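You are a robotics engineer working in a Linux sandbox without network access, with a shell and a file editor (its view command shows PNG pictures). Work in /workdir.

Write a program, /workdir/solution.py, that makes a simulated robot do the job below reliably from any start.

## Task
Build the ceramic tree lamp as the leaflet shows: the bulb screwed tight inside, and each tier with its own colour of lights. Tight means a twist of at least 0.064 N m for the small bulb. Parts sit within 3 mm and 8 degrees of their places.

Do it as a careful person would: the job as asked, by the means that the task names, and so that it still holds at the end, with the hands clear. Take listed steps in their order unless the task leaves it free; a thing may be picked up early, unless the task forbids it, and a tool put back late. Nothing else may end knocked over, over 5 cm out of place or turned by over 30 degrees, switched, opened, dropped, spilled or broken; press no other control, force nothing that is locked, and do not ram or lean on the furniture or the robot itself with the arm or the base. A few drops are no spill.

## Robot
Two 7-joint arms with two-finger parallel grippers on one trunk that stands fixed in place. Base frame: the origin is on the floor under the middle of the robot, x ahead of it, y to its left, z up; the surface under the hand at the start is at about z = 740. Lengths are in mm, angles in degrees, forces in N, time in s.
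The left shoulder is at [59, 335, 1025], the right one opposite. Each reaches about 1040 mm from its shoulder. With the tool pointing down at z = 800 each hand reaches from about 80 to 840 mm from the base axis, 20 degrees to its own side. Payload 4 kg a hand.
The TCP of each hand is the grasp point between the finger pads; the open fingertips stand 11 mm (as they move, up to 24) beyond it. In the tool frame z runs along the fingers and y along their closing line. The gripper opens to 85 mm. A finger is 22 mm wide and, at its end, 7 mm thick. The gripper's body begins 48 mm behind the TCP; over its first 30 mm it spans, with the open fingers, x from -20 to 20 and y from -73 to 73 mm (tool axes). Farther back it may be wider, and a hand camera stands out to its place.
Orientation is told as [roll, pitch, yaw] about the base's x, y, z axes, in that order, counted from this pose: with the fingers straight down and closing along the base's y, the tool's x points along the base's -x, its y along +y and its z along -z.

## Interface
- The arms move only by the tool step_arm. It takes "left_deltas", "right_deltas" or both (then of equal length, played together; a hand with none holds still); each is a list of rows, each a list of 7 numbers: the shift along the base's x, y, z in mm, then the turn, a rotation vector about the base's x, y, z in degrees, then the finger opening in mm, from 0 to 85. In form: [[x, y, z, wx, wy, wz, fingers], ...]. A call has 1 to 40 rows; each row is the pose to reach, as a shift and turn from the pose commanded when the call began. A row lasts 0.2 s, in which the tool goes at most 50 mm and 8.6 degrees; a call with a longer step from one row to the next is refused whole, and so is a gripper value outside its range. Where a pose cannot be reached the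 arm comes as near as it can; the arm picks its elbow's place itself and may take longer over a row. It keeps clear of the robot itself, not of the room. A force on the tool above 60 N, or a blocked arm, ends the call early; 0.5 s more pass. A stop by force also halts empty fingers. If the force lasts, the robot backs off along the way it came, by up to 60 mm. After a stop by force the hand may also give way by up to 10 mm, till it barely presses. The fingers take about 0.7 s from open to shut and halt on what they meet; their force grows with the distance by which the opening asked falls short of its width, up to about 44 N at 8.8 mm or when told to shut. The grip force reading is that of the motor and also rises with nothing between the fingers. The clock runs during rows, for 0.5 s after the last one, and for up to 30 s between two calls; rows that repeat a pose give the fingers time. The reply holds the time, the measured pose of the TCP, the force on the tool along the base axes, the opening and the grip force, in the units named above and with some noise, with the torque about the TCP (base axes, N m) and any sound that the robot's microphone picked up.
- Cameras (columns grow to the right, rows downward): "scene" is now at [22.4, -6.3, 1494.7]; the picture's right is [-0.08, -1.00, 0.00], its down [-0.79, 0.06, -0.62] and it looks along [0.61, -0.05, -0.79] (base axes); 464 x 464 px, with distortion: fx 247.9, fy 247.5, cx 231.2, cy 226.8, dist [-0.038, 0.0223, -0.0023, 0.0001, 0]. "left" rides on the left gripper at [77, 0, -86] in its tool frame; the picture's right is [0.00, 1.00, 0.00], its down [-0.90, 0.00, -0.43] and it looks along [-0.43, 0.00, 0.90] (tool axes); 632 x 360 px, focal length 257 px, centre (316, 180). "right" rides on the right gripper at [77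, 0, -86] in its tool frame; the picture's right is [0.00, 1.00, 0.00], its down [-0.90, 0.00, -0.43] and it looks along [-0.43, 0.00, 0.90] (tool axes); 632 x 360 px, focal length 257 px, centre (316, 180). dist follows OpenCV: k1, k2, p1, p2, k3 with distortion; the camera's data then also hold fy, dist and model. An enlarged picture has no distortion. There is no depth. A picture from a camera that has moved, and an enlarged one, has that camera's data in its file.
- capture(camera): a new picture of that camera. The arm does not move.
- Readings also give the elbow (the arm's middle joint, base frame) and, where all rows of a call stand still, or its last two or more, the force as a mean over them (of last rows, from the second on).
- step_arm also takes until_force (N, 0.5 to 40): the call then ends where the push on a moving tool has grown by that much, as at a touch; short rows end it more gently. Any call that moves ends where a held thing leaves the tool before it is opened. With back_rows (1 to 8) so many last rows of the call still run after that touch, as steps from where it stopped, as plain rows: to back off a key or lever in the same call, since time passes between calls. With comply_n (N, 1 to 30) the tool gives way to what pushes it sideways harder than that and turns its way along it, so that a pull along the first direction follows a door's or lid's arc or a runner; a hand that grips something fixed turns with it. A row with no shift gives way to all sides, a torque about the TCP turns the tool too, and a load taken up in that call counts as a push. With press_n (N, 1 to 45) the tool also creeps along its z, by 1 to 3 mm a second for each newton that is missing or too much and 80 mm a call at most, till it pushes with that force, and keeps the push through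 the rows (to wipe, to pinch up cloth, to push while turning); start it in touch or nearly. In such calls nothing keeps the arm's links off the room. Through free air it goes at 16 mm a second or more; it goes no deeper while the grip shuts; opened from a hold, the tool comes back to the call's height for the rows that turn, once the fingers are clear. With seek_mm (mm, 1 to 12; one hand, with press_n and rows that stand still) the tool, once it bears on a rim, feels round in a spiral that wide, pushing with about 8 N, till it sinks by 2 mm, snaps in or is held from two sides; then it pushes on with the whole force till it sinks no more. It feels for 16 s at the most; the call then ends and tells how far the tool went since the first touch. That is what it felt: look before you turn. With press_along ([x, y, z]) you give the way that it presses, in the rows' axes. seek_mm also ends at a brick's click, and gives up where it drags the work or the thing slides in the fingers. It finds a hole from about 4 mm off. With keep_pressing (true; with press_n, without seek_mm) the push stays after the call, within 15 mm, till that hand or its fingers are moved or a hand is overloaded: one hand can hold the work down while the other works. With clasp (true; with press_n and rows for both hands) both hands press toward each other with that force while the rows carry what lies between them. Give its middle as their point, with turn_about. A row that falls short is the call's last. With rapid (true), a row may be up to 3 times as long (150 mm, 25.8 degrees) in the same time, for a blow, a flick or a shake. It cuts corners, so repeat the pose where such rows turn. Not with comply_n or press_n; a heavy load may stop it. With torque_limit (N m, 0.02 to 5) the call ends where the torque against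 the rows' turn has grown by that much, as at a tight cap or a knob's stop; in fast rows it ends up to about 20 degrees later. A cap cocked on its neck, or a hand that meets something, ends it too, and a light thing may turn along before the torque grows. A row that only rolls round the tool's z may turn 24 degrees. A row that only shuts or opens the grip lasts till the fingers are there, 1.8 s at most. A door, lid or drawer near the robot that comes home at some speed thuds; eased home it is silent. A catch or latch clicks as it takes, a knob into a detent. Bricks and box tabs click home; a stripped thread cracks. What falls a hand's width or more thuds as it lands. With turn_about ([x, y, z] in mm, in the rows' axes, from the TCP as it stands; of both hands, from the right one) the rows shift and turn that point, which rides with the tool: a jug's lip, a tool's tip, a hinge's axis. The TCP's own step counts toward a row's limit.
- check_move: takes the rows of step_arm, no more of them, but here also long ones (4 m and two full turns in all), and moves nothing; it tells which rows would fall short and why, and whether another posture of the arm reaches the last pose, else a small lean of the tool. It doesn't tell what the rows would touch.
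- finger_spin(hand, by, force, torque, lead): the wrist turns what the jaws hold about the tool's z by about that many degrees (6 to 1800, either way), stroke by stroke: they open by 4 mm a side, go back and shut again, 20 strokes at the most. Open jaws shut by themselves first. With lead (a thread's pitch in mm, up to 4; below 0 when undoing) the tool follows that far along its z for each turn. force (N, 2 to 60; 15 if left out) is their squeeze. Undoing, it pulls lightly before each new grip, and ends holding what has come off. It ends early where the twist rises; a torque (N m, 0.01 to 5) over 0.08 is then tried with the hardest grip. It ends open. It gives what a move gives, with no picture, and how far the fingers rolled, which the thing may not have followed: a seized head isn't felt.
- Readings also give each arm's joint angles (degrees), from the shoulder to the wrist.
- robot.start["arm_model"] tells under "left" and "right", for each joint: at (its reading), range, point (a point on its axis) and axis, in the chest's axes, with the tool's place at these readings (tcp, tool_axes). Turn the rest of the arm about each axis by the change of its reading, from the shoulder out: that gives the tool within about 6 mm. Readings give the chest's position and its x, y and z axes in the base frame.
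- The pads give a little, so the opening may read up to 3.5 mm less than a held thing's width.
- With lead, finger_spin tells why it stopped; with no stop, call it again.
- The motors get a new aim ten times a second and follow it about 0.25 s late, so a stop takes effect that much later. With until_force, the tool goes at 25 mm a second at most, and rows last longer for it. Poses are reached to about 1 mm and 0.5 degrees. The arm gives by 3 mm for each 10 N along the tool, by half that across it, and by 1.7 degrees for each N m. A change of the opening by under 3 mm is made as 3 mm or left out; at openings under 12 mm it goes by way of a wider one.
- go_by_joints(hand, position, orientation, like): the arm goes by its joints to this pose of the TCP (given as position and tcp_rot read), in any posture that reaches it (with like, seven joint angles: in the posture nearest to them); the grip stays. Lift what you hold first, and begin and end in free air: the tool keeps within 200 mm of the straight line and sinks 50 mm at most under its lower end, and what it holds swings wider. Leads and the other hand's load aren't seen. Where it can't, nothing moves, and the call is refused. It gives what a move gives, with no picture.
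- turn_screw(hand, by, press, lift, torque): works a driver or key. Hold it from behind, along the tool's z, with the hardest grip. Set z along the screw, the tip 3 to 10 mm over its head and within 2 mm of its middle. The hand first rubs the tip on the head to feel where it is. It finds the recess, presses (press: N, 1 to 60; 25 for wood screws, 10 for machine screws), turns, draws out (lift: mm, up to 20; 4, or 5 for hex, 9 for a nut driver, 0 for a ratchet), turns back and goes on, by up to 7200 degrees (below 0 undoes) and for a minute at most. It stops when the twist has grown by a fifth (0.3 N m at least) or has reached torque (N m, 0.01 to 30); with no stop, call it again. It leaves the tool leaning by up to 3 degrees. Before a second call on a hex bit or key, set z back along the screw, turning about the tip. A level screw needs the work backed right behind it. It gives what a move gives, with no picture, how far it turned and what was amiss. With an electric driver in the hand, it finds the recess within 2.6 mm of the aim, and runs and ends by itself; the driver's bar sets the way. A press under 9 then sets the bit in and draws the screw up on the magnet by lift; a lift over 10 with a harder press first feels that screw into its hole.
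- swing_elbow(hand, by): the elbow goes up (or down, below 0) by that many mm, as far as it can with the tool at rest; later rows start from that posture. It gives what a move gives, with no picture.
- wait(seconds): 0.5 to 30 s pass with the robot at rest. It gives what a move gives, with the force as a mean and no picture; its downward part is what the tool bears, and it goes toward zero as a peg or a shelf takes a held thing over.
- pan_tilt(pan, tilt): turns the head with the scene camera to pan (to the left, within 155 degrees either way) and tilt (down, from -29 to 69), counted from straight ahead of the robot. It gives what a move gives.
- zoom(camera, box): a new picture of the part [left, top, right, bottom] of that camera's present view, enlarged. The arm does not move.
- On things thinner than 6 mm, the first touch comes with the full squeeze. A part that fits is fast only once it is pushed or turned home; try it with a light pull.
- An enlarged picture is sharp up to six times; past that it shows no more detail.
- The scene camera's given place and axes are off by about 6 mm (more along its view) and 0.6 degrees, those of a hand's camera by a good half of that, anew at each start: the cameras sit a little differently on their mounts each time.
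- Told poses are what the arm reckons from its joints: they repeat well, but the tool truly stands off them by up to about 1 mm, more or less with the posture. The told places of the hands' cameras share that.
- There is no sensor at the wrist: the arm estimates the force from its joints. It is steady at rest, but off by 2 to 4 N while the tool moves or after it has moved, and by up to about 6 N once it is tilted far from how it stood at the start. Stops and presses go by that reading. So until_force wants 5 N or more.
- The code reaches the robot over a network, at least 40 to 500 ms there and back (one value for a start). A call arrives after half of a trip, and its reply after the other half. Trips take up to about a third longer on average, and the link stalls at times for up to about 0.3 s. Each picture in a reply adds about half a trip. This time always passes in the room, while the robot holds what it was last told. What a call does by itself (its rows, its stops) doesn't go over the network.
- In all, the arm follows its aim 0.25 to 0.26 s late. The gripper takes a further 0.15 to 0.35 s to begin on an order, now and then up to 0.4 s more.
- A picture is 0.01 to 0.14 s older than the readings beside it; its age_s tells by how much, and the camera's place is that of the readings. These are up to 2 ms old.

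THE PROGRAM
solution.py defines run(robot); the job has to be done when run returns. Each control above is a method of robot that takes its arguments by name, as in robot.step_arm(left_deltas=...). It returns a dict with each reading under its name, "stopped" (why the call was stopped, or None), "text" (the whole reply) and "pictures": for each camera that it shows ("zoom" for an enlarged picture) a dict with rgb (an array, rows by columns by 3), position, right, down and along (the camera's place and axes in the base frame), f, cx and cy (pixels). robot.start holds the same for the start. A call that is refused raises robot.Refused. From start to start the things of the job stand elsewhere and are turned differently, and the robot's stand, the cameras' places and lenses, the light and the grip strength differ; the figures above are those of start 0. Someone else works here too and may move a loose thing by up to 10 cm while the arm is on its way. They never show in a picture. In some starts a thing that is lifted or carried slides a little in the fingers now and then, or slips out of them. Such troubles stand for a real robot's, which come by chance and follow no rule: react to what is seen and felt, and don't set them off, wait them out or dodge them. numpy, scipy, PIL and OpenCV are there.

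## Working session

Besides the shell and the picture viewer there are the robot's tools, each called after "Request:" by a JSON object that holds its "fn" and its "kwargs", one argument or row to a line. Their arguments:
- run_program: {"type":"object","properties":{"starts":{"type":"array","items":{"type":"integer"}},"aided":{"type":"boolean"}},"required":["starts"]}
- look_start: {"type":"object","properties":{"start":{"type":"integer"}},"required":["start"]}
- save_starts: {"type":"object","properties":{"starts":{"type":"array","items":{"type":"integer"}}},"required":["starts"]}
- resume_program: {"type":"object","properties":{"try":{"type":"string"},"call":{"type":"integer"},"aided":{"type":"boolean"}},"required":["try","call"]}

Start 0 reads:
time: 0.0
left_position: [504.5, 201.5, 1023.3]
left_tcp_rot: [0.0, 0.0, 0.0]
left_ft_force: [0.0, 0.0, 0.0]
left_wrist_torque: [0.0, 0.0, 0.0]
left_grip_width: 85.2
left_grasp_force: 0.2
left_joint angles: [-10.5, 27.9, -42.3, 81.7, 18.8, 77.5, 147.5]
left_elbow: [249.0, 372.1, 1399.0]
right_position: [468.4, -275.8, 1032.3]
right_tcp_rot: [0.1, 0.0, 0.0]
right_ft_force: [0.0, 0.0, 0.0]
right_wrist_torque: [0.0, 0.0, 0.0]
right_grip_width: 85.2
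right_grasp_force: 0.1
right_joint angles: [-39.6, 37.9, -82.8, 89.7, 37.6, 85.8, 135.5]
right_elbow: [247.9, -500.0, 1360.9]
chest position: [-0.2, -0.1, 1024.7]
chest axes: [[1.0, 0.0, 0.0], [0.0, 1.0, 0.0], [0.0, 0.0, 1.0]]
head pan, tilt: [-4.6, 52.0]
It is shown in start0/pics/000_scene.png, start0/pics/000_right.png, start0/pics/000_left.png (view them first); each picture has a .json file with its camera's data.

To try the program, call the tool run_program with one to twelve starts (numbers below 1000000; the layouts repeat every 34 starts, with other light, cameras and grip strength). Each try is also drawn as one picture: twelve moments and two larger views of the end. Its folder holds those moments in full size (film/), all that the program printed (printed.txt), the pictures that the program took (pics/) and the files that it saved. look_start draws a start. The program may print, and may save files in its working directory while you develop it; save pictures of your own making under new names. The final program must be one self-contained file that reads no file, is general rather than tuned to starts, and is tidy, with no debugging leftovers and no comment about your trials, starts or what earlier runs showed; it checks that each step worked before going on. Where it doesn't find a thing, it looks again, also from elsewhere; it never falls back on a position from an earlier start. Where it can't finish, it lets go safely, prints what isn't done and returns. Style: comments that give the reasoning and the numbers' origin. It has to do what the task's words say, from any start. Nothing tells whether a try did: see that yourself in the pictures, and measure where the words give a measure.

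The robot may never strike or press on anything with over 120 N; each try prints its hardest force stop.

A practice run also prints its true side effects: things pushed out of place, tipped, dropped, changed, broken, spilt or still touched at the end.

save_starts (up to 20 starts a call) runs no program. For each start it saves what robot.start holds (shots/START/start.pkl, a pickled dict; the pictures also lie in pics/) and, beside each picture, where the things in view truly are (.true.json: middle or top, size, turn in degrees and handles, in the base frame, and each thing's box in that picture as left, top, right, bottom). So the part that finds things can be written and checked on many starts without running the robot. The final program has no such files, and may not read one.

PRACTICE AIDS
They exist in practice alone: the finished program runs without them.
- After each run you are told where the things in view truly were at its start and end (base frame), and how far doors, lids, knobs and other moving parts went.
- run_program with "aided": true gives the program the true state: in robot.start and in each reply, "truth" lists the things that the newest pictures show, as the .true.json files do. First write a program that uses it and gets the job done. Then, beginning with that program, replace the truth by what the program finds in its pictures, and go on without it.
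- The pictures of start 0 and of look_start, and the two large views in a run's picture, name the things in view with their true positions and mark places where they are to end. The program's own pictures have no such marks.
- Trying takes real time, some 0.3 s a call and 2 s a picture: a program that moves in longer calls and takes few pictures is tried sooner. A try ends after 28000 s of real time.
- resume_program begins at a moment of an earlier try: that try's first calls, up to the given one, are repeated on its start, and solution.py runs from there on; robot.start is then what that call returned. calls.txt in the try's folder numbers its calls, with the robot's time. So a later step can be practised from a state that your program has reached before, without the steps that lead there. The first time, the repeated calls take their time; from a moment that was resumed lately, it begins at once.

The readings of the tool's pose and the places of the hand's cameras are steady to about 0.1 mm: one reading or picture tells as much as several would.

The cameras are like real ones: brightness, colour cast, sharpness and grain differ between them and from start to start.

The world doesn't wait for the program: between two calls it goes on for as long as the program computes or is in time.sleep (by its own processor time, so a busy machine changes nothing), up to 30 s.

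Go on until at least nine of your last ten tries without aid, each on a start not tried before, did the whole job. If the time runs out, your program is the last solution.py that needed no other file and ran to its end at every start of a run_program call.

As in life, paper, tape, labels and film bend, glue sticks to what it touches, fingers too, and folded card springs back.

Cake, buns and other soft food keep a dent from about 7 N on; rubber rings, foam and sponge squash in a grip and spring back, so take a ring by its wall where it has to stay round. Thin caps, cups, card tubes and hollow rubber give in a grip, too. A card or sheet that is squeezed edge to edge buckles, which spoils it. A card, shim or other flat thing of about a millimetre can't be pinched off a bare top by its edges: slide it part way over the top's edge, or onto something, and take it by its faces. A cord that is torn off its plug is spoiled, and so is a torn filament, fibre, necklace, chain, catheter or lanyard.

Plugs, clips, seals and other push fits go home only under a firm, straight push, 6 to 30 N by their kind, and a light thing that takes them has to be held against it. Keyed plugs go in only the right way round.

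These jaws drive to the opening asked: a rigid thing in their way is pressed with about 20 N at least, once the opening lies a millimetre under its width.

```bash
cd /workdir; ls -laR . | head -50; cat start0/pics/*.json; nproc; free -g; python3 -V
```

```text
.:
total 16
drwxr-xr-x  4 agent agent 4096 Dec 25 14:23 .
drwxr-xr-x 22 root  root  4096 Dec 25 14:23 ..
drwxr-xr-x  2 agent agent 4096 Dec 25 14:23 pics
drwxr-xr-x  3 agent agent 4096 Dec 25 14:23 start0

./pics:
total 8
drwxr-xr-x 2 agent agent 4096 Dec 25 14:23 .
drwxr-xr-x 4 agent agent 4096 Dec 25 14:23 ..

./start0:
total 12
drwxr-xr-x 3 agent agent 4096 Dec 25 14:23 .
drwxr-xr-x 4 agent agent 4096 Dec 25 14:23 ..
drwxr-xr-x 2 agent agent 4096 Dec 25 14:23 pics

./start0/pics:
total 988
drwxr-xr-x 2 agent agent   4096 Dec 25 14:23 .
drwxr-xr-x 3 agent agent   4096 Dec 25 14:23 ..
-rw-r--r-- 1 agent agent    194 Jan  1  1970 000_left.json
-rw-r--r-- 1 agent agent 326418 Jan  1  1970 000_left.png
-rw-r--r-- 1 agent agent    194 Jan  1  1970 000_right.json
-rw-r--r-- 1 agent agent 320867 Jan  1  1970 000_right.png
-rw-r--r-- 1 agent agent    273 Jan  1  1970 000_scene.json
-rw-r--r-- 1 agent agent 335884 Jan  1  1970 000_scene.png
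{"position": [427.8, 201.8, 1109.2], "right": [0.0009, 1.0, -0.0007], "down": [0.9028, -0.0004, 0.4299], "along": [0.4299, -0.0011, -0.9028], "f": 256.6, "cx": 316.0, "cy": 180.0, "age_s": 0.02}{"position": [391.4, -276.1, 1119.3], "right": [0.0002, 1.0, 0.0017], "down": [0.9031, -0.0009, 0.4295], "along": [0.4295, 0.0015, -0.9031], "f": 256.6, "cx": 316.0, "cy": 180.0, "age_s": 0.034}{"position": [22.4, -6.3, 1494.7], "right": [-0.0801, -0.9968, 0.0], "down": [-0.7853, 0.0631, -0.6158], "along": [0.6139, -0.0493, -0.7879], "f": 247.9, "cx": 231.2, "cy": 226.8, "fy": 247.5, "dist": [-0.038, 0.0223, -0.0023, 0.0001, 0], "model": "radial", "age_s": 0.038}2
               total        used        free      shared  buff/cache   available
Mem:               3           0           3           0           0           3
Swap:              0           0           0
Python 3.13.15
```

View /workdir/start0/pics/000_scene.png

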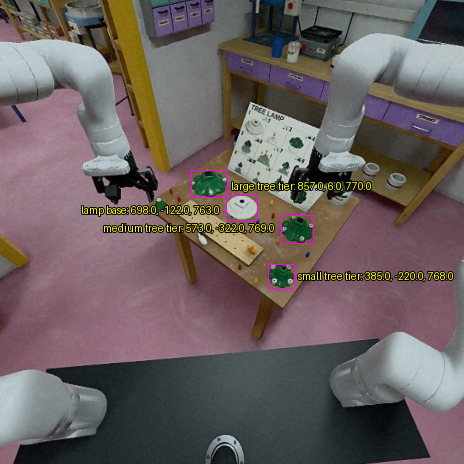

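View /workdir/start0/pics/000_right.png

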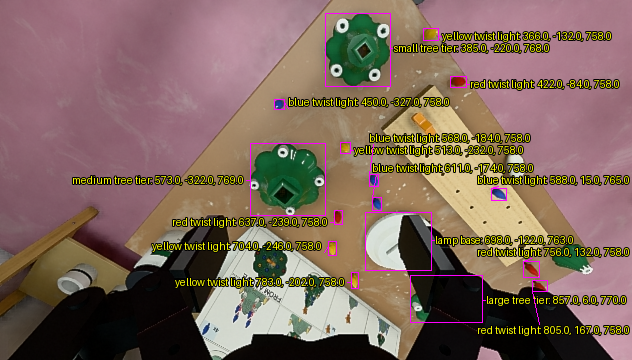

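View /workdir/start0/pics/000_left.png

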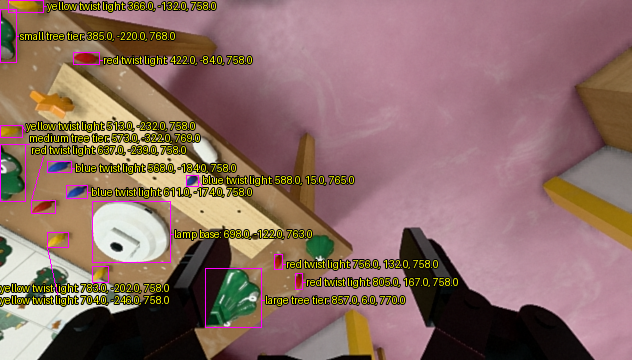

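Request:
{"fn": "save_starts", "kwargs": {
  "starts": [0,1,2,3,4,5,6,7,8,9,10,11,12,13,14,15,16]
}}

```text
shots/0: start.pkl, pics/000_scene.true.json, pics/000_right.true.json, pics/000_left.true.json
shots/1: start.pkl, pics/000_scene.true.json, pics/000_right.true.json, pics/000_left.true.json
shots/2: start.pkl, pics/000_scene.true.json, pics/000_right.true.json, pics/000_left.true.json
shots/3: start.pkl, pics/000_scene.true.json, pics/000_right.true.json, pics/000_left.true.json
shots/4: start.pkl, pics/000_scene.true.json, pics/000_right.true.json, pics/000_left.true.json
shots/5: start.pkl, pics/000_scene.true.json, pics/000_right.true.json, pics/000_left.true.json
shots/6: start.pkl, pics/000_scene.true.json, pics/000_right.true.json, pics/000_left.true.json
shots/7: start.pkl, pics/000_scene.true.json, pics/000_right.true.json, pics/000_left.true.json
shots/8: start.pkl, pics/000_scene.true.json, pics/000_right.true.json, pics/000_left.true.json
shots/9: start.pkl, pics/000_scene.true.json, pics/000_right.true.json, pics/000_left.true.json
shots/10: start.pkl, pics/000_scene.true.json, pics/000_right.true.json, pics/000_left.true.json
shots/11: start.pkl, pics/000_scene.true.json, pics/000_right.true.json, pics/000_left.true.json
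shots/12: start.pkl, pics/000_scene.true.json, pics/000_right.true.json, pics/000_left.true.json
shots/13: start.pkl, pics/000_scene.true.json, pics/000_right.true.json, pics/000_left.true.json
shots/14: start.pkl, pics/000_scene.true.json, pics/000_right.true.json, pics/000_left.true.json
shots/15: start.pkl, pics/000_scene.true.json, pics/000_right.true.json, pics/000_left.true.json
shots/16: start.pkl, pics/000_scene.true.json, pics/000_right.true.json, pics/000_left.true.json
```

Request:
{"fn": "look_start", "kwargs": {
  "start": 1
}}

```text
time: 0.0
left_position: [447.5, 106.9, 1080.0]
left_tcp_rot: [-0.1, -0.1, 0.1]
left_ft_force: [0.0, 0.0, 0.0]
left_wrist_torque: [0.0, 0.0, 0.0]
left_grip_width: 85.2
left_grasp_force: 0.2
left_joint angles: [12.9, 20.6, -25.2, 77.0, 8.6, 84.2, 142.4]
left_elbow: [202.9, 303.8, 1420.2]
right_position: [480.1, -255.2, 1016.2]
right_tcp_rot: [0.1, 0.0, 0.0]
right_ft_force: [0.0, 0.0, 0.0]
right_wrist_torque: [0.0, 0.0, 0.0]
right_grip_width: 85.2
right_grasp_force: 0.1
right_joint angles: [-32.4, 33.5, -69.8, 89.3, 31.7, 79.5, 139.9]
right_elbow: [247.0, -459.9, 1379.1]
chest position: [0.2, -0.0, 1024.8]
chest axes: [[1.0, 0.0, 0.0], [0.0, 1.0, 0.0], [0.0, 0.0, 1.0]]
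head pan, tilt: [-19.6, 45.2]
pictures: runs/002_start1/pics/000_scene.png, runs/002_start1/pics/000_right.png, runs/002_start1/pics/000_left.png
```

```bash
cd /workdir; ls -R shots/0 runs; cat shots/0/pics/000_right.true.json; echo; cat shots/0/pics/000_scene.true.json; echo;  cat shots/0/pics/000_left.true.json; python3 -c "
import pickle
d=pickle.load(open('shots/0/start.pkl','rb'))
for k,v in d.items():
    if k!='pictures': print(k,v)
print({k:{a:(b if a!='rgb' else b.shape) for a,b in v.items()} for k,v in d['pictures'].items()})
"; pip list 2>/dev/null
```

```text
runs:
002_start1

runs/002_start1:
pics

runs/002_start1/pics:
000_left.json
000_left.png
000_right.json
000_right.png
000_scene.json
000_scene.png

shots/0:
pics
start.pkl

shots/0/pics:
000_left.json
000_left.png
000_left.true.json
000_right.json
000_right.png
000_right.true.json
000_scene.json
000_scene.png
000_scene.true.json
{"time_s": 0.0, "things": [{"name": "lamp base", "centre": [698.0, -122.0, 763.0], "size": [126.0, 126.0, 46.0], "yaw": -134.0, "tilt": 0, "foot_top_z": [740.0, 786.0], "box": [365, 212, 431, 270]}, {"name": "large tree tier", "centre": [857.0, 6.0, 770.0], "size": [155.0, 155.0, 60.0], "yaw": 5.0, "tilt": 0, "foot_top_z": [740.0, 800.0], "box": [410, 275, 482, 322]}, {"name": "red twist light", "centre": [422.0, -84.0, 758.0], "size": [13.0, 13.0, 37.0], "yaw": 122.0, "tilt": 0, "foot_top_z": [740.0, 777.0], "box": [450, 76, 466, 87]}, {"name": "red twist light", "centre": [637.0, -239.0, 758.0], "size": [13.0, 13.0, 37.0], "yaw": -33.0, "tilt": 0, "foot_top_z": [740.0, 777.0], "box": [334, 210, 342, 224]}, {"name": "red twist light", "centre": [756.0, 132.0, 758.0], "size": [13.0, 13.0, 37.0], "yaw": -130.0, "tilt": 0, "foot_top_z": [740.0, 777.0], "box": [523, 261, 539, 277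]}, {"name": "red twist light", "centre": [805.0, 167.0, 758.0], "size": [13.0, 13.0, 37.0], "yaw": 35.0, "tilt": 0, "foot_top_z": [740.0, 777.0], "box": [532, 280, 547, 291]}, {"name": "medium tree tier", "centre": [573.0, -322.0, 769.0], "size": [124.0, 124.0, 58.0], "yaw": 138.0, "tilt": 0, "foot_top_z": [740.0, 798.0], "box": [250, 143, 325, 215]}, {"name": "yellow twist light", "centre": [783.0, -202.0, 758.0], "size": [13.0, 13.0, 37.0], "yaw": -106.0, "tilt": 0, "foot_top_z": [740.0, 777.0], "box": [351, 272, 358, 288]}, {"name": "yellow twist light", "centre": [704.0, -246.0, 758.0], "size": [13.0, 13.0, 37.0], "yaw": -66.0, "tilt": 0, "foot_top_z": [740.0, 777.0], "box": [328, 241, 336, 255]}, {"name": "yellow twist light", "centre": [366.0, -132.0, 758.0], "size": [13.0, 13.0, 37.0], "yaw": 110.0, "tilt": 0, "foot_top_z": [740.0, 777.0], "box": [423, 28, 438, 40]}, {"name": "yellow twist light", "centre": [513.0, -232.0, 758.0], "size": [13.0, 13.0, 37.0], "yaw": 171.0, "tilt": 0, "foot_top_z": [740.0, 777.0], "box": [340, 142, 350, 153]}, {"name": "small tree tier", "centre": [385.0, -220.0, 768.0], "size": [87.0, 87.0, 56.0], "yaw": 39.0, "tilt": 0, "foot_top_z": [740.0, 796.0], "box": [325, 13, 390, 86]}, {"name": "blue twist light", "centre": [588.0, 15.0, 765.0], "size": [13.0, 13.0, 37.0], "yaw": -135.0, "tilt": 0, "foot_top_z": [747.0, 784.0], "box": [491, 188, 506, 200]}, {"name": "blue twist light", "centre": [450.0, -327.0, 758.0], "size": [13.0, 13.0, 37.0], "yaw": -145.0, "tilt": 0, "foot_top_z": [740.0, 777.0], "box": [274, 99, 284, 109]}, {"name": "blue twist light", "centre": [611.0, -174.0, 758.0], "size": [13.0, 13.0, 37.0], "yaw": -149.0, "tilt": 0, "foot_top_z": [740.0, 777.0], "box": [372, 197, 381, 210]}, {"name": "blue twist light", "centre":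 [568.0, -184.0, 758.0], "size": [13.0, 13.0, 37.0], "yaw": -42.0, "tilt": 0, "foot_top_z": [740.0, 777.0], "box": [369, 174, 378, 186]}]}
{"time_s": 0.0, "things": [{"name": "lamp base", "centre": [698.0, -122.0, 763.0], "size": [126.0, 126.0, 46.0], "yaw": -134.0, "tilt": 0, "foot_top_z": [740.0, 786.0], "box": [226, 195, 257, 220]}, {"name": "large tree tier", "centre": [857.0, 6.0, 770.0], "size": [155.0, 155.0, 60.0], "yaw": 5.0, "tilt": 0, "foot_top_z": [740.0, 800.0], "box": [191, 170, 227, 197]}, {"name": "red twist light", "centre": [422.0, -84.0, 758.0], "size": [13.0, 13.0, 37.0], "yaw": 122.0, "tilt": 0, "foot_top_z": [740.0, 777.0]}, {"name": "red twist light", "centre": [637.0, -239.0, 758.0], "size": [13.0, 13.0, 37.0], "yaw": -33.0, "tilt": 0, "foot_top_z": [740.0, 777.0]}, {"name": "red twist light", "centre": [756.0, 132.0, 758.0], "size": [13.0, 13.0, 37.0], "yaw": -130.0, "tilt": 0, "foot_top_z": [740.0, 777.0]}, {"name": "red twist light", "centre": [805.0, 167.0, 758.0], "size": [13.0, 13.0, 37.0], "yaw": 35.0, "tilt": 0, "foot_top_z": [740.0, 777.0]}, {"name": "medium tree tier", "centre": [573.0, -322.0, 769.0], "size": [124.0, 124.0, 58.0], "yaw": 138.0, "tilt": 0, "foot_top_z": [740.0, 798.0], "box": [281, 215, 313, 243]}, {"name": "yellow twist light", "centre": [783.0, -202.0, 758.0], "size": [13.0, 13.0, 37.0], "yaw": -106.0, "tilt": 0, "foot_top_z": [740.0, 777.0]}, {"name": "yellow twist light", "centre": [704.0, -246.0, 758.0], "size": [13.0, 13.0, 37.0], "yaw": -66.0, "tilt": 0, "foot_top_z": [740.0, 777.0]}, {"name": "yellow twist light", "centre": [366.0, -132.0, 758.0], "size": [13.0, 13.0, 37.0], "yaw": 110.0, "tilt": 0, "foot_top_z": [740.0, 777.0]}, {"name": "yellow twist light", "centre": [513.0, -232.0, 758.0], "size": [13.0, 13.0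, 37.0], "yaw": 171.0, "tilt": 0, "foot_top_z": [740.0, 777.0]}, {"name": "small tree tier", "centre": [385.0, -220.0, 768.0], "size": [87.0, 87.0, 56.0], "yaw": 39.0, "tilt": 0, "foot_top_z": [740.0, 796.0], "box": [268, 264, 294, 288]}, {"name": "blue twist light", "centre": [588.0, 15.0, 765.0], "size": [13.0, 13.0, 37.0], "yaw": -135.0, "tilt": 0, "foot_top_z": [747.0, 784.0]}, {"name": "blue twist light", "centre": [450.0, -327.0, 758.0], "size": [13.0, 13.0, 37.0], "yaw": -145.0, "tilt": 0, "foot_top_z": [740.0, 777.0]}, {"name": "blue twist light", "centre": [611.0, -174.0, 758.0], "size": [13.0, 13.0, 37.0], "yaw": -149.0, "tilt": 0, "foot_top_z": [740.0, 777.0]}, {"name": "blue twist light", "centre": [568.0, -184.0, 758.0], "size": [13.0, 13.0, 37.0], "yaw": -42.0, "tilt": 0, "foot_top_z": [740.0, 777.0]}]}
{"time_s": 0.0, "things": [{"name": "lamp base", "centre": [698.0, -122.0, 763.0], "size": [126.0, 126.0, 46.0], "yaw": -134.0, "tilt": 0, "foot_top_z": [740.0, 786.0], "box": [92, 201, 170, 262]}, {"name": "large tree tier", "centre": [857.0, 6.0, 770.0], "size": [155.0, 155.0, 60.0], "yaw": 5.0, "tilt": 0, "foot_top_z": [740.0, 800.0], "box": [205, 268, 261, 327]}, {"name": "red twist light", "centre": [422.0, -84.0, 758.0], "size": [13.0, 13.0, 37.0], "yaw": 122.0, "tilt": 0, "foot_top_z": [740.0, 777.0], "box": [73, 52, 99, 64]}, {"name": "red twist light", "centre": [637.0, -239.0, 758.0], "size": [13.0, 13.0, 37.0], "yaw": -33.0, "tilt": 0, "foot_top_z": [740.0, 777.0], "box": [31, 200, 55, 213]}, {"name": "red twist light", "centre": [756.0, 132.0, 758.0], "size": [13.0, 13.0, 37.0], "yaw": -130.0, "tilt": 0, "foot_top_z": [740.0, 777.0], "box": [274, 254, 282, 269]}, {"name": "red twist light", "centre": [805.0, 167.0, 758.0], "size": [13.0, 13.0, 37.0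], "yaw": 35.0, "tilt": 0, "foot_top_z": [740.0, 777.0], "box": [295, 273, 302, 289]}, {"name": "medium tree tier", "centre": [573.0, -322.0, 769.0], "size": [124.0, 124.0, 58.0], "yaw": 138.0, "tilt": 0, "foot_top_z": [740.0, 798.0], "box": [0, 144, 25, 201]}, {"name": "yellow twist light", "centre": [783.0, -202.0, 758.0], "size": [13.0, 13.0, 37.0], "yaw": -106.0, "tilt": 0, "foot_top_z": [740.0, 777.0], "box": [92, 266, 108, 282]}, {"name": "yellow twist light", "centre": [704.0, -246.0, 758.0], "size": [13.0, 13.0, 37.0], "yaw": -66.0, "tilt": 0, "foot_top_z": [740.0, 777.0], "box": [47, 232, 68, 247]}, {"name": "yellow twist light", "centre": [366.0, -132.0, 758.0], "size": [13.0, 13.0, 37.0], "yaw": 110.0, "tilt": 0, "foot_top_z": [740.0, 777.0], "box": [8, 0, 43, 12]}, {"name": "yellow twist light", "centre": [513.0, -232.0, 758.0], "size": [13.0, 13.0, 37.0], "yaw": 171.0, "tilt": 0, "foot_top_z": [740.0, 777.0], "box": [0, 125, 22, 137]}, {"name": "small tree tier", "centre": [385.0, -220.0, 768.0], "size": [87.0, 87.0, 56.0], "yaw": 39.0, "tilt": 0, "foot_top_z": [740.0, 796.0], "box": [0, 9, 16, 62]}, {"name": "blue twist light", "centre": [588.0, 15.0, 765.0], "size": [13.0, 13.0, 37.0], "yaw": -135.0, "tilt": 0, "foot_top_z": [747.0, 784.0], "box": [186, 175, 198, 186]}, {"name": "blue twist light", "centre": [450.0, -327.0, 758.0], "size": [13.0, 13.0, 37.0], "yaw": -145.0, "tilt": 0, "foot_top_z": [740.0, 777.0]}, {"name": "blue twist light", "centre": [611.0, -174.0, 758.0], "size": [13.0, 13.0, 37.0], "yaw": -149.0, "tilt": 0, "foot_top_z": [740.0, 777.0], "box": [66, 185, 87, 198]}, {"name": "blue twist light", "centre": [568.0, -184.0, 758.0], "size": [13.0, 13.0, 37.0], "yaw": -42.0, "tilt": 0, "foot_top_z": [740.0, 777.0], "box": [47, 161, 71, 172]}]}stopped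 None
text time: 0.0
left_position: [504.5, 201.5, 1023.3]
left_tcp_rot: [0.0, 0.0, 0.0]
left_ft_force: [0.0, 0.0, 0.0]
left_wrist_torque: [0.0, 0.0, 0.0]
left_grip_width: 85.2
left_grasp_force: 0.2
left_joint angles: [-10.5, 27.9, -42.3, 81.7, 18.8, 77.5, 147.5]
left_elbow: [249.0, 372.1, 1399.0]
right_position: [468.4, -275.8, 1032.3]
right_tcp_rot: [0.1, 0.0, 0.0]
right_ft_force: [0.0, 0.0, 0.0]
right_wrist_torque: [0.0, 0.0, 0.0]
right_grip_width: 85.2
right_grasp_force: 0.1
right_joint angles: [-39.6, 37.9, -82.8, 89.7, 37.6, 85.8, 135.5]
right_elbow: [247.9, -500.0, 1360.9]
chest position: [-0.2, -0.1, 1024.7]
chest axes: [[1.0, 0.0, 0.0], [0.0, 1.0, 0.0], [0.0, 0.0, 1.0]]
head pan, tilt: [-4.6, 52.0]
time 0.0
left_position [504.5, 201.5, 1023.3]
left_tcp_rot [0.0, 0.0, 0.0]
left_ft_force [0.0, 0.0, 0.0]
left_wrist_torque [0.0, 0.0, 0.0]
left_grip_width 85.2
left_grasp_force 0.2
left_joint angles [-10.5, 27.9, -42.3, 81.7, 18.8, 77.5, 147.5]
left_elbow [249.0, 372.1, 1399.0]
right_position [468.4, -275.8, 1032.3]
right_tcp_rot [0.1, 0.0, 0.0]
right_ft_force [0.0, 0.0, 0.0]
right_wrist_torque [0.0, 0.0, 0.0]
right_grip_width 85.2
right_grasp_force 0.1
right_joint angles [-39.6, 37.9, -82.8, 89.7, 37.6, 85.8, 135.5]
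right_elbow [247.9, -500.0, 1360.9]
chest position [-0.2, -0.1, 1024.7]
chest axes [[1.0, 0.0, 0.0], [0.0, 1.0, 0.0], [0.0, 0.0, 1.0]]
head pan, tilt [-4.6, 52.0]
arm_model {'left': {'at': [-10.5, 27.94, -42.3, 81.74, 18.85, 77.52, 147.52], 'range': [[-175.0, 175.0], [-126.0, 126.0], [-175.0, 175.0], [2.0, 145.0], [-175.0, 175.0], [-117.0, 117.0], [-175.0, 175.0]], 'point': [[60.0, 330.0, -128.4], [59.0, 335.3, 0.0], [154.8, 359.5, 185.9], [248.8, 372.1, 373.7], [417.6, 257.4, 330.7], [504.7, 201.7, 307.8], [504.6, 201.6, 140.4]], 'axis': [[0.0, 0.0, -1.0], [-0.1822, 0.9833, 0.0], [0.4607, 0.0854, 0.8835], [0.4499, 0.8356, -0.3153], [0.8234, -0.5248, -0.216], [0.5375, 0.8433, 0.0001], [0.0001, 0.0001, -1.0]], 'slides': [False, False, False, False, False, False, False], 'tcp': [504.6, 201.6, -1.7], 'tool_axes': [[-1.0, 0.0005, -0.0001], [0.0005, 1.0, 0.0001], [0.0001, 0.0001, -1.0]]}, 'right': {'at': [-39.63, 37.93, -82.82, 89.66, 37.59, 85.79, 135.53], 'range': [[-175.0, 175.0], [-126.0, 126.0], [-175.0, 175.0], [2.0, 145.0], [-175.0, 175.0], [-117.0, 117.0], [-175.0, 175.0]], 'point': [[60.0, -330.0, -128.4], [56.6, -334.1, 0.0], [152.1, -421.5, 165.9], [248.4, -500.2, 335.8], [393.3, -350.7, 324.6], [468.6, -276.6, 317.0], [468.4, -276.1, 149.5]], 'axis': [[0.0, 0.0, 1.0], [0.6378, 0.7702, 0.0], [-0.4734, 0.3921, -0.7888], [-0.5231, 0.5954, 0.6099], [-0.7115, -0.699, 0.0721], [-0.7007, 0.7135, 0.0018], [0.0004, -0.0021, 1.0]], 'slides': [False, False, False, False, False, False, False], 'tcp': [468.3, -275.8, 7.5], 'tool_axes': [[-1.0, -0.0001, 0.0004], [-0.0001, 1.0, 0.0021], [-0.0004, 0.0021, -1.0]]}}
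{'scene': {'position': array([  22.4,   -6.3, 1494.7]), 'right': array([-0.0801, -0.9968,  0.    ]), 'down': array([-0.7853,  0.0631, -0.6158]), 'along': array([ 0.6139, -0.0493, -0.7879]), 'f': 247.9, 'cx': 231.2, 'cy': 226.8, 'fy': 247.5, 'dist': array([-0.038 ,  0.0223, -0.0023,  0.0001,  0.    ]), 'model': 'radial', 'age_s': 0.038, 'rgb': (464, 464, 3)}, 'right': {'position': array([ 391.4, -276.1, 1119.3]), 'right': array([2.0e-04, 1.0e+00, 1.7e-03]), 'down': array([ 9.031e-01, -9.000e-04,  4.295e-01]), 'along': array([ 0.4295,  0.0015, -0.9031]), 'f': 256.6, 'cx': 316.0, 'cy': 180.0, 'age_s': 0.034, 'rgb': (360, 632, 3)}, 'left': {'position': array([ 427.8,  201.8, 1109.2]), 'right': array([ 9.e-04,  1.e+00, -7.e-04]), 'down': array([ 9.028e-01, -4.000e-04,  4.299e-01]), 'along': array([ 0.4299, -0.0011, -0.9028]), 'f': 256.6, 'cx': 316.0, 'cy': 180.0, 'age_s': 0.02, 'rgb': (360, 632, 3)}}
```

View /workdir/runs/002_start1/pics/000_scene.png

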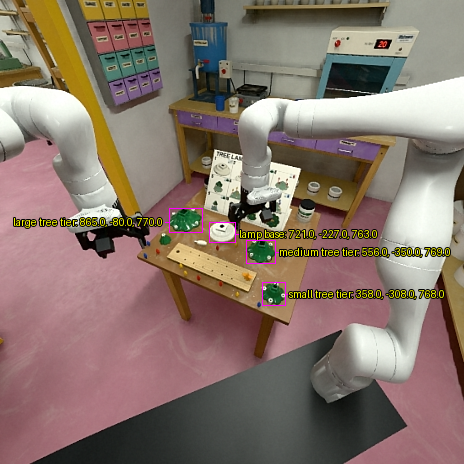

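Request:
{"fn": "save_starts", "kwargs": {
  "starts": [17,18,19,20,21,22,23,24,25,26,27,28,29,30,31,32,33]
}}

```text
shots/17: start.pkl, pics/000_scene.true.json, pics/000_right.true.json, pics/000_left.true.json
shots/18: start.pkl, pics/000_scene.true.json, pics/000_right.true.json, pics/000_left.true.json
shots/19: start.pkl, pics/000_scene.true.json, pics/000_right.true.json, pics/000_left.true.json
shots/20: start.pkl, pics/000_scene.true.json, pics/000_right.true.json, pics/000_left.true.json
shots/21: start.pkl, pics/000_scene.true.json, pics/000_right.true.json, pics/000_left.true.json
shots/22: start.pkl, pics/000_scene.true.json, pics/000_right.true.json, pics/000_left.true.json
shots/23: start.pkl, pics/000_scene.true.json, pics/000_right.true.json, pics/000_left.true.json
shots/24: start.pkl, pics/000_scene.true.json, pics/000_right.true.json, pics/000_left.true.json
shots/25: start.pkl, pics/000_scene.true.json, pics/000_right.true.json, pics/000_left.true.json
shots/26: start.pkl, pics/000_scene.true.json, pics/000_right.true.json, pics/000_left.true.json
shots/27: start.pkl, pics/000_scene.true.json, pics/000_right.true.json, pics/000_left.true.json
shots/28: start.pkl, pics/000_scene.true.json, pics/000_right.true.json, pics/000_left.true.json
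shots/29: start.pkl, pics/000_scene.true.json, pics/000_right.true.json, pics/000_left.true.json
shots/30: start.pkl, pics/000_scene.true.json, pics/000_right.true.json, pics/000_left.true.json
shots/31: start.pkl, pics/000_scene.true.json, pics/000_right.true.json, pics/000_left.true.json
shots/32: start.pkl, pics/000_scene.true.json, pics/000_right.true.json, pics/000_left.true.json
shots/33: start.pkl, pics/000_scene.true.json, pics/000_right.true.json, pics/000_left.true.json
```

```bash
cd /workdir; mkdir -p dev; cat > dev/sheet.py <<'E'
import pickle, numpy as np, cv2, json
from PIL import Image
ims=[]
for s in range(34):
    d=pickle.load(open(f'shots/{s}/start.pkl','rb'))
    im=d['pictures']['scene']['rgb']
    c=cv2.resize(im[92:372,92:372],(480,480),interpolation=cv2.INTER_CUBIC).copy()
    cv2.putText(c,str(s),(5,25),0,1,(255,255,0),2)
    ims.append(c)
    t=json.load(open(f'shots/{s}/pics/000_scene.true.json'))['things']
    print(s,d['head pan, tilt'],d['left_position'],d['right_position'],[(x['name'][:5],x['centre'][:2],x['foot_top_z'][0]) for x in t if 'light' not in x['name']], len(t), sorted(set(x['name'] for x in t if 'light' in x['name'])))
while len(ims)%12: ims.append(np.zeros_like(ims[0]))
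for k in range(3):
    Image.fromarray(np.vstack([np.hstack(ims[k*12+r*4:k*12+r*4+4]) for r in range(3)])).save(f'dev/sheet{k}.png')
E
python3 dev/sheet.py
cat > solution.py <<'E'
import numpy as np
def run(robot):
    print(dir(robot))
    r=robot.zoom(camera='scene',box=[220,95,340,215]); print(r['text']); print({k:(v if k!='rgb' else v.shape) for k,v in r['pictures']['zoom'].items()})
    r=robot.step_arm(right_deltas=[[-10*i,-25*i,0,0,0,0,85] for i in range(1,11)]); print(r)
    r=robot.zoom(camera='scene',box=[220,95,340,215])
    r=robot.zoom(camera='scene',box=[240,100,320,180])
    r=robot.zoom(camera='scene',box=[140,160,330,310])
    r=robot.zoom(camera='scene',box=[190,165,270,245])
E
```

```text
0 [-4.6, 52.0] [504.5, 201.5, 1023.3] [468.4, -275.8, 1032.3] [('lamp ', [698.0, -122.0], 740.0), ('large', [857.0, 6.0], 740.0), ('mediu', [573.0, -322.0], 740.0), ('small', [385.0, -220.0], 740.0)] 16 ['blue twist light', 'red twist light', 'yellow twist light']
1 [-19.6, 45.2] [447.5, 106.9, 1080.0] [480.1, -255.2, 1016.2] [('lamp ', [721.0, -227.0], 740.0), ('large', [865.0, -80.0], 740.0), ('mediu', [556.0, -350.0], 740.0), ('small', [358.0, -308.0], 740.0)] 16 ['blue twist light', 'red twist light', 'yellow twist light']
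2 [-13.3, 44.2] [523.0, 146.7, 997.3] [459.0, -290.9, 1064.4] [('lamp ', [689.0, -187.0], 740.0), ('large', [852.0, -88.0], 740.0), ('mediu', [573.0, -301.0], 740.0), ('small', [433.0, -356.0], 740.0)] 16 ['blue twist light', 'red twist light', 'yellow twist light']
3 [-13.8, 44.1] [517.9, 164.6, 1014.3] [424.8, -175.3, 1073.6] [('lamp ', [715.0, -133.0], 740.0), ('large', [859.0, 0.0], 740.0), ('mediu', [594.0, -248.0], 740.0), ('small', [407.0, -225.0], 740.0)] 16 ['blue twist light', 'red twist light', 'yellow twist light']
4 [-13.2, 56.4] [535.0, 94.6, 1010.3] [478.3, -405.1, 1063.3] [('lamp ', [605.0, -176.0], 740.0), ('large', [775.0, -8.0], 740.0), ('mediu', [457.0, -368.0], 740.0), ('small', [267.0, -221.0], 740.0), ('tree ', [719.0, 142.0], 740.0), ('star', [368.0, -165.0], 747.0)] 16 ['blue twist light', 'red twist light', 'yellow twist light']
5 [-18.2, 51.9] [542.2, 31.9, 1078.8] [464.2, -393.8, 1073.5] [('lamp ', [619.0, -244.0], 740.0), ('large', [783.0, -140.0], 740.0), ('mediu', [494.0, -436.0], 740.0), ('small', [379.0, -328.0], 740.0), ('tree ', [765.0, 43.0], 740.0), ('star', [438.0, -236.0], 747.0)] 16 ['blue twist light', 'red twist light', 'yellow twist light']
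6 [-4.1, 59.5] [487.6, 240.1, 1014.1] [422.5, -179.2, 1085.0] [('lamp ', [654.0, -81.0], 740.0), ('large', [818.0, 53.0], 740.0), ('mediu', [563.0, -225.0], 740.0), ('small', [403.0, -265.0], 740.0)] 16 ['blue twist light', 'red twist light', 'yellow twist light']
7 [-21.0, 49.8] [510.4, 482.0, 1096.5] [454.0, -432.4, 1073.7] [('lamp ', [689.0, -258.0], 740.0), ('large', [836.0, -138.0], 740.0), ('mediu', [616.0, -408.0], 740.0), ('small', [402.0, -384.0], 740.0)] 16 ['blue twist light', 'red twist light', 'yellow twist light']
8 [-14.4, 47.6] [504.8, 200.4, 1052.6] [499.9, -212.1, 1053.6] [('lamp ', [581.0, -146.0], 740.0), ('large', [758.0, -31.0], 740.0), ('mediu', [431.0, -321.0], 740.0), ('small', [314.0, -251.0], 740.0), ('tree ', [682.0, 103.0], 740.0), ('star', [368.0, -165.0], 747.0)] 16 ['blue twist light', 'red twist light', 'yellow twist light']
9 [-8.5, 58.8] [519.0, 161.4, 1031.1] [511.6, -182.7, 1038.5] [('lamp ', [605.0, -112.0], 740.0), ('large', [776.0, -4.0], 740.0), ('mediu', [506.0, -254.0], 740.0), ('small', [374.0, -302.0], 740.0), ('tree ', [710.0, 121.0], 740.0), ('star', [403.0, -130.0], 747.0), ('small', [750.0, -164.0], 740.0)] 16 ['blue twist light', 'red twist light', 'yellow twist light']
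10 [-3.8, 52.9] [445.2, 115.5, 1070.2] [463.9, -283.4, 1080.3] [('lamp ', [577.0, -80.0], 740.0), ('large', [747.0, 25.0], 740.0), ('mediu', [477.0, -272.0], 740.0), ('small', [317.0, -190.0], 740.0), ('tree ', [641.0, 184.0], 740.0)] 16 ['blue twist light', 'red twist light', 'yellow twist light']
11 [23.7, 58.4] [438.0, 467.2, 1070.6] [372.0, 57.7, 1061.6] [('lamp ', [468.0, 267.0], 740.0), ('large', [523.0, 443.0], 740.0), ('mediu', [497.0, 101.0], 740.0), ('small', [351.0, -4.0], 740.0), ('tree ', [374.0, 565.0], 740.0), ('star', [327.0, 93.0], 747.0)] 16 ['blue twist light', 'red twist light', 'yellow twist light']
12 [-9.5, 53.1] [521.6, 152.6, 1011.2] [496.6, -221.1, 990.0] [('lamp ', [658.0, -97.0], 740.0), ('large', [860.0, 58.0], 740.0), ('mediu', [580.0, -258.0], 740.0), ('small', [406.0, -206.0], 740.0), ('tree ', [734.0, 190.0], 740.0), ('star', [438.0, -95.0], 747.0)] 16 ['blue twist light', 'red twist light', 'yellow twist light']
13 [-15.1, 52.8] [374.9, 35.0, 1040.7] [506.2, -420.3, 1043.0] [('lamp ', [654.0, -223.0], 740.0), ('large', [802.0, -106.0], 740.0), ('mediu', [564.0, -342.0], 740.0), ('small', [400.0, -369.0], 740.0)] 16 ['blue twist light', 'red twist light', 'yellow twist light']
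14 [-13.6, 46.8] [521.0, 154.9, 1024.8] [473.4, -268.3, 1069.7] [('lamp ', [667.0, -80.0], 740.0), ('large', [812.0, 34.0], 740.0), ('mediu', [548.0, -180.0], 740.0), ('small', [403.0, -270.0], 740.0)] 16 ['blue twist light', 'red twist light', 'yellow twist light']
15 [-7.4, 54.5] [451.8, 301.9, 1057.2] [435.1, -147.5, 1058.5] [('lamp ', [707.0, -76.0], 740.0), ('large', [856.0, 44.0], 740.0), ('mediu', [562.0, -241.0], 740.0), ('small', [425.0, -158.0], 740.0), ('tree ', [779.0, 203.0], 740.0)] 16 ['blue twist light', 'red twist light', 'yellow twist light']
16 [-23.1, 53.1] [533.8, 102.1, 1019.6] [465.9, -280.8, 1028.7] [('lamp ', [658.0, -231.0], 740.0), ('large', [763.0, -69.0], 740.0), ('mediu', [516.0, -337.0], 740.0), ('small', [345.0, -297.0], 740.0), ('tree ', [705.0, 62.0], 740.0)] 16 ['blue twist light', 'red twist light', 'yellow twist light']
17 [-2.7, 53.2] [416.4, 195.2, 1081.9] [509.5, -189.0, 1048.9] [('lamp ', [647.0, -63.0], 740.0), ('large', [829.0, 12.0], 740.0), ('mediu', [566.0, -244.0], 740.0), ('small', [375.0, -204.0], 740.0)] 16 ['blue twist light', 'red twist light', 'yellow twist light']
18 [-12.4, 49.7] [375.2, 25.3, 1013.2] [457.7, -292.8, 1052.2] [('lamp ', [623.0, -217.0], 740.0), ('large', [794.0, -77.0], 740.0), ('mediu', [503.0, -384.0], 740.0), ('small', [321.0, -330.0], 740.0)] 16 ['blue twist light', 'red twist light', 'yellow twist light']
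19 [-14.4, 54.7] [444.1, 118.7, 1084.0] [467.4, -277.3, 1093.1] [('lamp ', [671.0, -239.0], 740.0), ('large', [805.0, -45.0], 740.0), ('mediu', [559.0, -343.0], 740.0), ('small', [415.0, -296.0], 740.0)] 16 ['blue twist light', 'red twist light', 'yellow twist light']
20 [-11.4, 56.8] [524.5, 141.6, 1035.5] [427.9, -168.5, 1091.7] [('lamp ', [683.0, -131.0], 740.0), ('large', [811.0, 25.0], 740.0), ('mediu', [474.0, -278.0], 740.0), ('small', [287.0, -229.0], 740.0)] 16 ['blue twist light', 'red twist light', 'yellow twist light']
21 [-14.9, 54.4] [507.0, 195.4, 1008.5] [492.7, -228.8, 1032.3] [('lamp ', [655.0, -213.0], 740.0), ('large', [826.0, -120.0], 740.0), ('mediu', [541.0, -414.0], 740.0), ('small', [307.0, -302.0], 740.0)] 16 ['blue twist light', 'red twist light', 'yellow twist light']
22 [28.4, 59.0] [464.0, 485.0, 1097.2] [373.2, 48.6, 1015.3] [('lamp ', [470.0, 255.0], 740.0), ('large', [504.0, 455.0], 740.0), ('mediu', [497.0, -4.0], 740.0), ('small', [341.0, -29.0], 740.0)] 16 ['blue twist light', 'red twist light', 'yellow twist light']
23 [-19.4, 52.7] [508.0, 193.3, 1028.7] [463.7, -283.1, 1088.8] [('lamp ', [614.0, -175.0], 740.0), ('large', [766.0, -93.0], 740.0), ('mediu', [504.0, -293.0], 740.0), ('small', [406.0, -381.0], 740.0)] 16 ['blue twist light', 'red twist light', 'yellow twist light']
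24 [-11.5, 60.5] [507.1, 195.8, 1019.6] [505.9, -198.3, 1020.2] [('lamp ', [654.0, -152.0], 740.0), ('large', [812.0, -26.0], 740.0), ('mediu', [563.0, -318.0], 740.0), ('small', [363.0, -233.0], 740.0)] 16 ['blue twist light', 'red twist light', 'yellow twist light']
25 [-11.1, 52.6] [486.3, 242.5, 1017.1] [414.4, -198.7, 1077.0] [('lamp ', [619.0, -117.0], 740.0), ('large', [757.0, 0.0], 740.0), ('mediu', [504.0, -228.0], 740.0), ('small', [317.0, -198.0], 740.0)] 16 ['blue twist light', 'red twist light', 'yellow twist light']
26 [-7.8, 44.9] [477.0, 260.7, 1022.7] [528.9, -123.9, 1015.6] [('lamp ', [683.0, -52.0], 740.0), ('large', [845.0, 56.0], 740.0), ('mediu', [573.0, -159.0], 740.0), ('small', [406.0, -140.0], 740.0)] 16 ['blue twist light', 'red twist light', 'yellow twist light']
27 [24.3, 52.7] [361.2, 498.6, 1039.0] [373.2, 49.5, 1026.9] [('lamp ', [520.0, 255.0], 740.0), ('large', [555.0, 433.0], 740.0), ('mediu', [539.0, 68.0], 740.0), ('small', [395.0, -7.0], 740.0), ('tree ', [395.0, 506.0], 740.0)] 16 ['blue twist light', 'red twist light', 'yellow twist light']
28 [-6.6, 56.9] [513.5, 178.5, 1024.0] [487.0, -240.9, 1042.9] [('lamp ', [668.0, -83.0], 740.0), ('large', [808.0, 23.0], 740.0), ('mediu', [534.0, -202.0], 740.0), ('small', [419.0, -266.0], 740.0), ('tree ', [744.0, 172.0], 740.0), ('star', [438.0, -95.0], 747.0)] 16 ['blue twist light', 'red twist light', 'yellow twist light']
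29 [-6.0, 61.5] [516.8, 166.8, 1014.1] [485.3, -244.3, 990.9] [('lamp ', [554.0, -166.0], 740.0), ('large', [739.0, -40.0], 740.0), ('mediu', [487.0, -340.0], 740.0), ('small', [309.0, -307.0], 740.0), ('tree ', [689.0, 102.0], 740.0), ('star', [368.0, -165.0], 747.0)] 16 ['blue twist light', 'red twist light', 'yellow twist light']
30 [-20.0, 52.4] [442.9, 123.5, 1052.1] [534.5, -394.9, 992.0] [('lamp ', [604.0, -210.0], 740.0), ('large', [743.0, -87.0], 740.0), ('mediu', [484.0, -381.0], 740.0), ('small', [313.0, -331.0], 740.0), ('tree ', [631.0, 80.0], 740.0), ('star', [368.0, -236.0], 747.0)] 16 ['blue twist light', 'red twist light', 'yellow twist light']
31 [-15.9, 52.3] [376.2, 11.7, 1039.1] [531.9, -414.2, 1034.0] [('lamp ', [654.0, -223.0], 740.0), ('large', [849.0, -96.0], 740.0), ('mediu', [532.0, -339.0], 740.0), ('small', [351.0, -279.0], 740.0)] 16 ['blue twist light', 'red twist light', 'yellow twist light']
32 [-6.4, 52.0] [446.1, 113.0, 1070.4] [482.9, -249.9, 1055.7] [('lamp ', [683.0, -189.0], 740.0), ('large', [844.0, -92.0], 740.0), ('mediu', [573.0, -301.0], 740.0), ('small', [366.0, -291.0], 740.0)] 16 ['blue twist light', 'red twist light', 'yellow twist light']
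33 [3.6, 61.8] [504.4, 201.5, 1049.0] [438.1, -140.8, 1050.3] [('lamp ', [669.0, -80.0], 740.0), ('large', [789.0, 71.0], 740.0), ('mediu', [514.0, -226.0], 740.0), ('small', [326.0, -180.0], 740.0), ('tree ', [729.0, 213.0], 740.0)] 16 ['blue twist light', 'red twist light', 'yellow twist light']
```

Request:
{"fn": "run_program", "kwargs": {
  "starts": [0],
  "aided": true
}}

```text
start 0: the program ran to its end; ended at 4 s after 6 calls; force stops 0; side effects: none; picture: runs/004_start0/film.png
truly, at the start (base frame, mm): lamp base middle [698.0, -122.0, 763.0], turned -134.0 degrees; large tree tier middle [857.0, 6.0, 770.0], turned 5.0 degrees; red twist light middle [422.0, -84.0, 758.0], turned 122.0 degrees; red twist light middle [637.0, -239.0, 758.0], turned -33.0 degrees; red twist light middle [756.0, 132.0, 758.0], turned -130.0 degrees; red twist light middle [805.0, 167.0, 758.0], turned 35.0 degrees; medium tree tier middle [573.0, -322.0, 769.0], turned 138.0 degrees; yellow twist light middle [783.0, -202.0, 758.0], turned -106.0 degrees; yellow twist light middle [704.0, -246.0, 758.0], turned -66.0 degrees; yellow twist light middle [366.0, -132.0, 758.0], turned 110.0 degrees; yellow twist light middle [513.0, -232.0, 758.0], turned 171.0 degrees; small tree tier middle [385.0, -220.0, 768.0], turned 39.0 degrees; blue twist light middle [588.0, 15.0, 765.0], turned -135.0 degrees; blue twist light middle [450.0, -327.0, 758.0], turned -145.0 degrees; blue twist light middle [611.0, -174.0, 758.0], turned -149.0 degrees; blue twist light middle [568.0, -184.0, 758.0], turned -42.0 degrees
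truly, at the end (base frame, mm): lamp base middle [698.0, -122.0, 763.0], turned -134.0 degrees; large tree tier middle [857.0, 6.0, 770.0], turned 5.0 degrees; red twist light middle [422.0, -84.0, 758.0], turned 122.0 degrees; red twist light middle [637.0, -239.0, 758.0], turned -33.0 degrees; red twist light middle [756.0, 132.0, 758.0], turned -130.0 degrees; red twist light middle [805.0, 167.0, 758.0], turned 35.0 degrees; medium tree tier middle [573.0, -322.0, 769.0], turned 138.0 degrees; yellow twist light middle [783.0, -202.0, 758.0], turned -106.0 degrees; yellow twist light middle [704.0, -246.0, 758.0], turned -66.0 degrees; yellow twist light middle [366.0, -132.0, 758.0], turned 110.0 degrees; yellow twist light middle [513.0, -232.0, 758.0], turned 171.0 degrees; small tree tier middle [385.0, -220.0, 768.0], turned 39.0 degrees; blue twist light middle [588.0, 15.0, 765.0], turned -135.0 degrees; blue twist light middle [450.0, -327.0, 758.0], turned -145.0 degrees; blue twist light middle [611.0, -174.0, 758.0], turned -149.0 degrees; blue twist light middle [568.0, -184.0, 758.0], turned -42.0 degrees
0.2, -0.1, 1024.7], 'chest axes': [[1.0, -0.0001, 0.0], [0.0001, 1.0, 0.0], [0.0, 0.0, 1.0]], 'head pan, tilt': [-4.6, 52.0], 'truth': [{'name': 'lamp base', 'centre': [698.0, -122.0, 763.0], 'size': [126.0, 126.0, 46.0], 'yaw': -134.0, 'tilt': 0, 'foot_top_z': [740.0, 786.0]}, {'name': 'large tree tier', 'centre': [857.0, 6.0, 770.0], 'size': [155.0, 155.0, 60.0], 'yaw': 5.0, 'tilt': 0, 'foot_top_z': [740.0, 800.0]}, {'name': 'red twist light', 'centre': [422.0, -84.0, 758.0], 'size': [13.0, 13.0, 37.0], 'yaw': 122.0, 'tilt': 0, 'foot_top_z': [740.0, 777.0]}, {'name': 'red twist light', 'centre': [637.0, -239.0, 758.0], 'size': [13.0, 13.0, 37.0],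 'yaw': -33.0, 'tilt': 0, 'foot_top_z': [740.0, 777.0]}, {'name': 'red twist light', 'centre': [756.0, 132.0, 758.0], 'size': [13.0, 13.0, 37.0], 'yaw': -130.0, 'tilt': 0, 'foot_top_z': [740.0, 777.0]}, {'name': 'red twist light', 'centre': [805.0, 167.0, 758.0], 'size': [13.0, 13.0, 37.0], 'yaw': 35.0, 'tilt': 0, 'foot_top_z': [740.0, 777.0]}, {'name': 'medium tree tier', 'centre': [573.0, -322.0, 769.0], 'size': [124.0, 124.0, 58.0], 'yaw': 138.0, 'tilt': 0, 'foot_top_z': [740.0, 798.0]}, {'name': 'yellow twist light', 'centre': [783.0, -202.0, 758.0], 'size': [13.0, 13.0, 37.0], 'yaw': -106.0, 'tilt': 0, 'foot_top_z': [740.0, 777.0]}, {'name': 'yellow twist light', 'centre': [704.0, -246.0, 758.0], 'size': [13.0, 13.0, 37.0], 'yaw': -66.0, 'tilt': 0, 'foot_top_z': [740.0, 777.0]}, {'name': 'yellow twist light', 'centre': [366.0, -132.0, 758.0], 'size': [13.0, 13.0, 37.0], 'yaw': 110.0, 'tilt': 0, 'foot_top_z': [740.0, 777.0]}, {'name': 'yellow twist light', 'centre': [513.0, -232.0, 758.0], 'size': [13.0, 13.0, 37.0], 'yaw': 171.0, 'tilt': 0, 'foot_top_z': [740.0, 777.0]}, {'name': 'small tree tier', 'centre': [385.0, -220.0, 768.0], 'size': [87.0, 87.0, 56.0], 'yaw': 39.0, 'tilt': 0, 'foot_top_z': [740.0, 796.0]}, {'name': 'blue twist light', 'centre': [588.0, 15.0, 765.0], 'size': [13.0, 13.0, 37.0], 'yaw': -135.0, 'tilt': 0, 'foot_top_z': [747.0, 784.0]}, {'name': 'blue twist light', 'centre': [450.0, -327.0, 758.0], 'size': [13.0, 13.0, 37.0], 'yaw': -145.0, 'tilt': 0, 'foot_top_z': [740.0, 777.0]}, {'name': 'blue twist light', 'centre': [611.0, -174.0, 758.0], 'size': [13.0, 13.0, 37.0], 'yaw': -149.0, 'tilt': 0, 'foot_top_z': [740.0, 777.0]}, {'name': 'blue twist light', 'centre': [568.0, -184.0, 758.0], 'size': [13.0, 13.0, 37.0], 'yaw': -42.0, 'tilt': 0, 'foot_top_z':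 [740.0, 777.0]}], 'pictures': {}}
```

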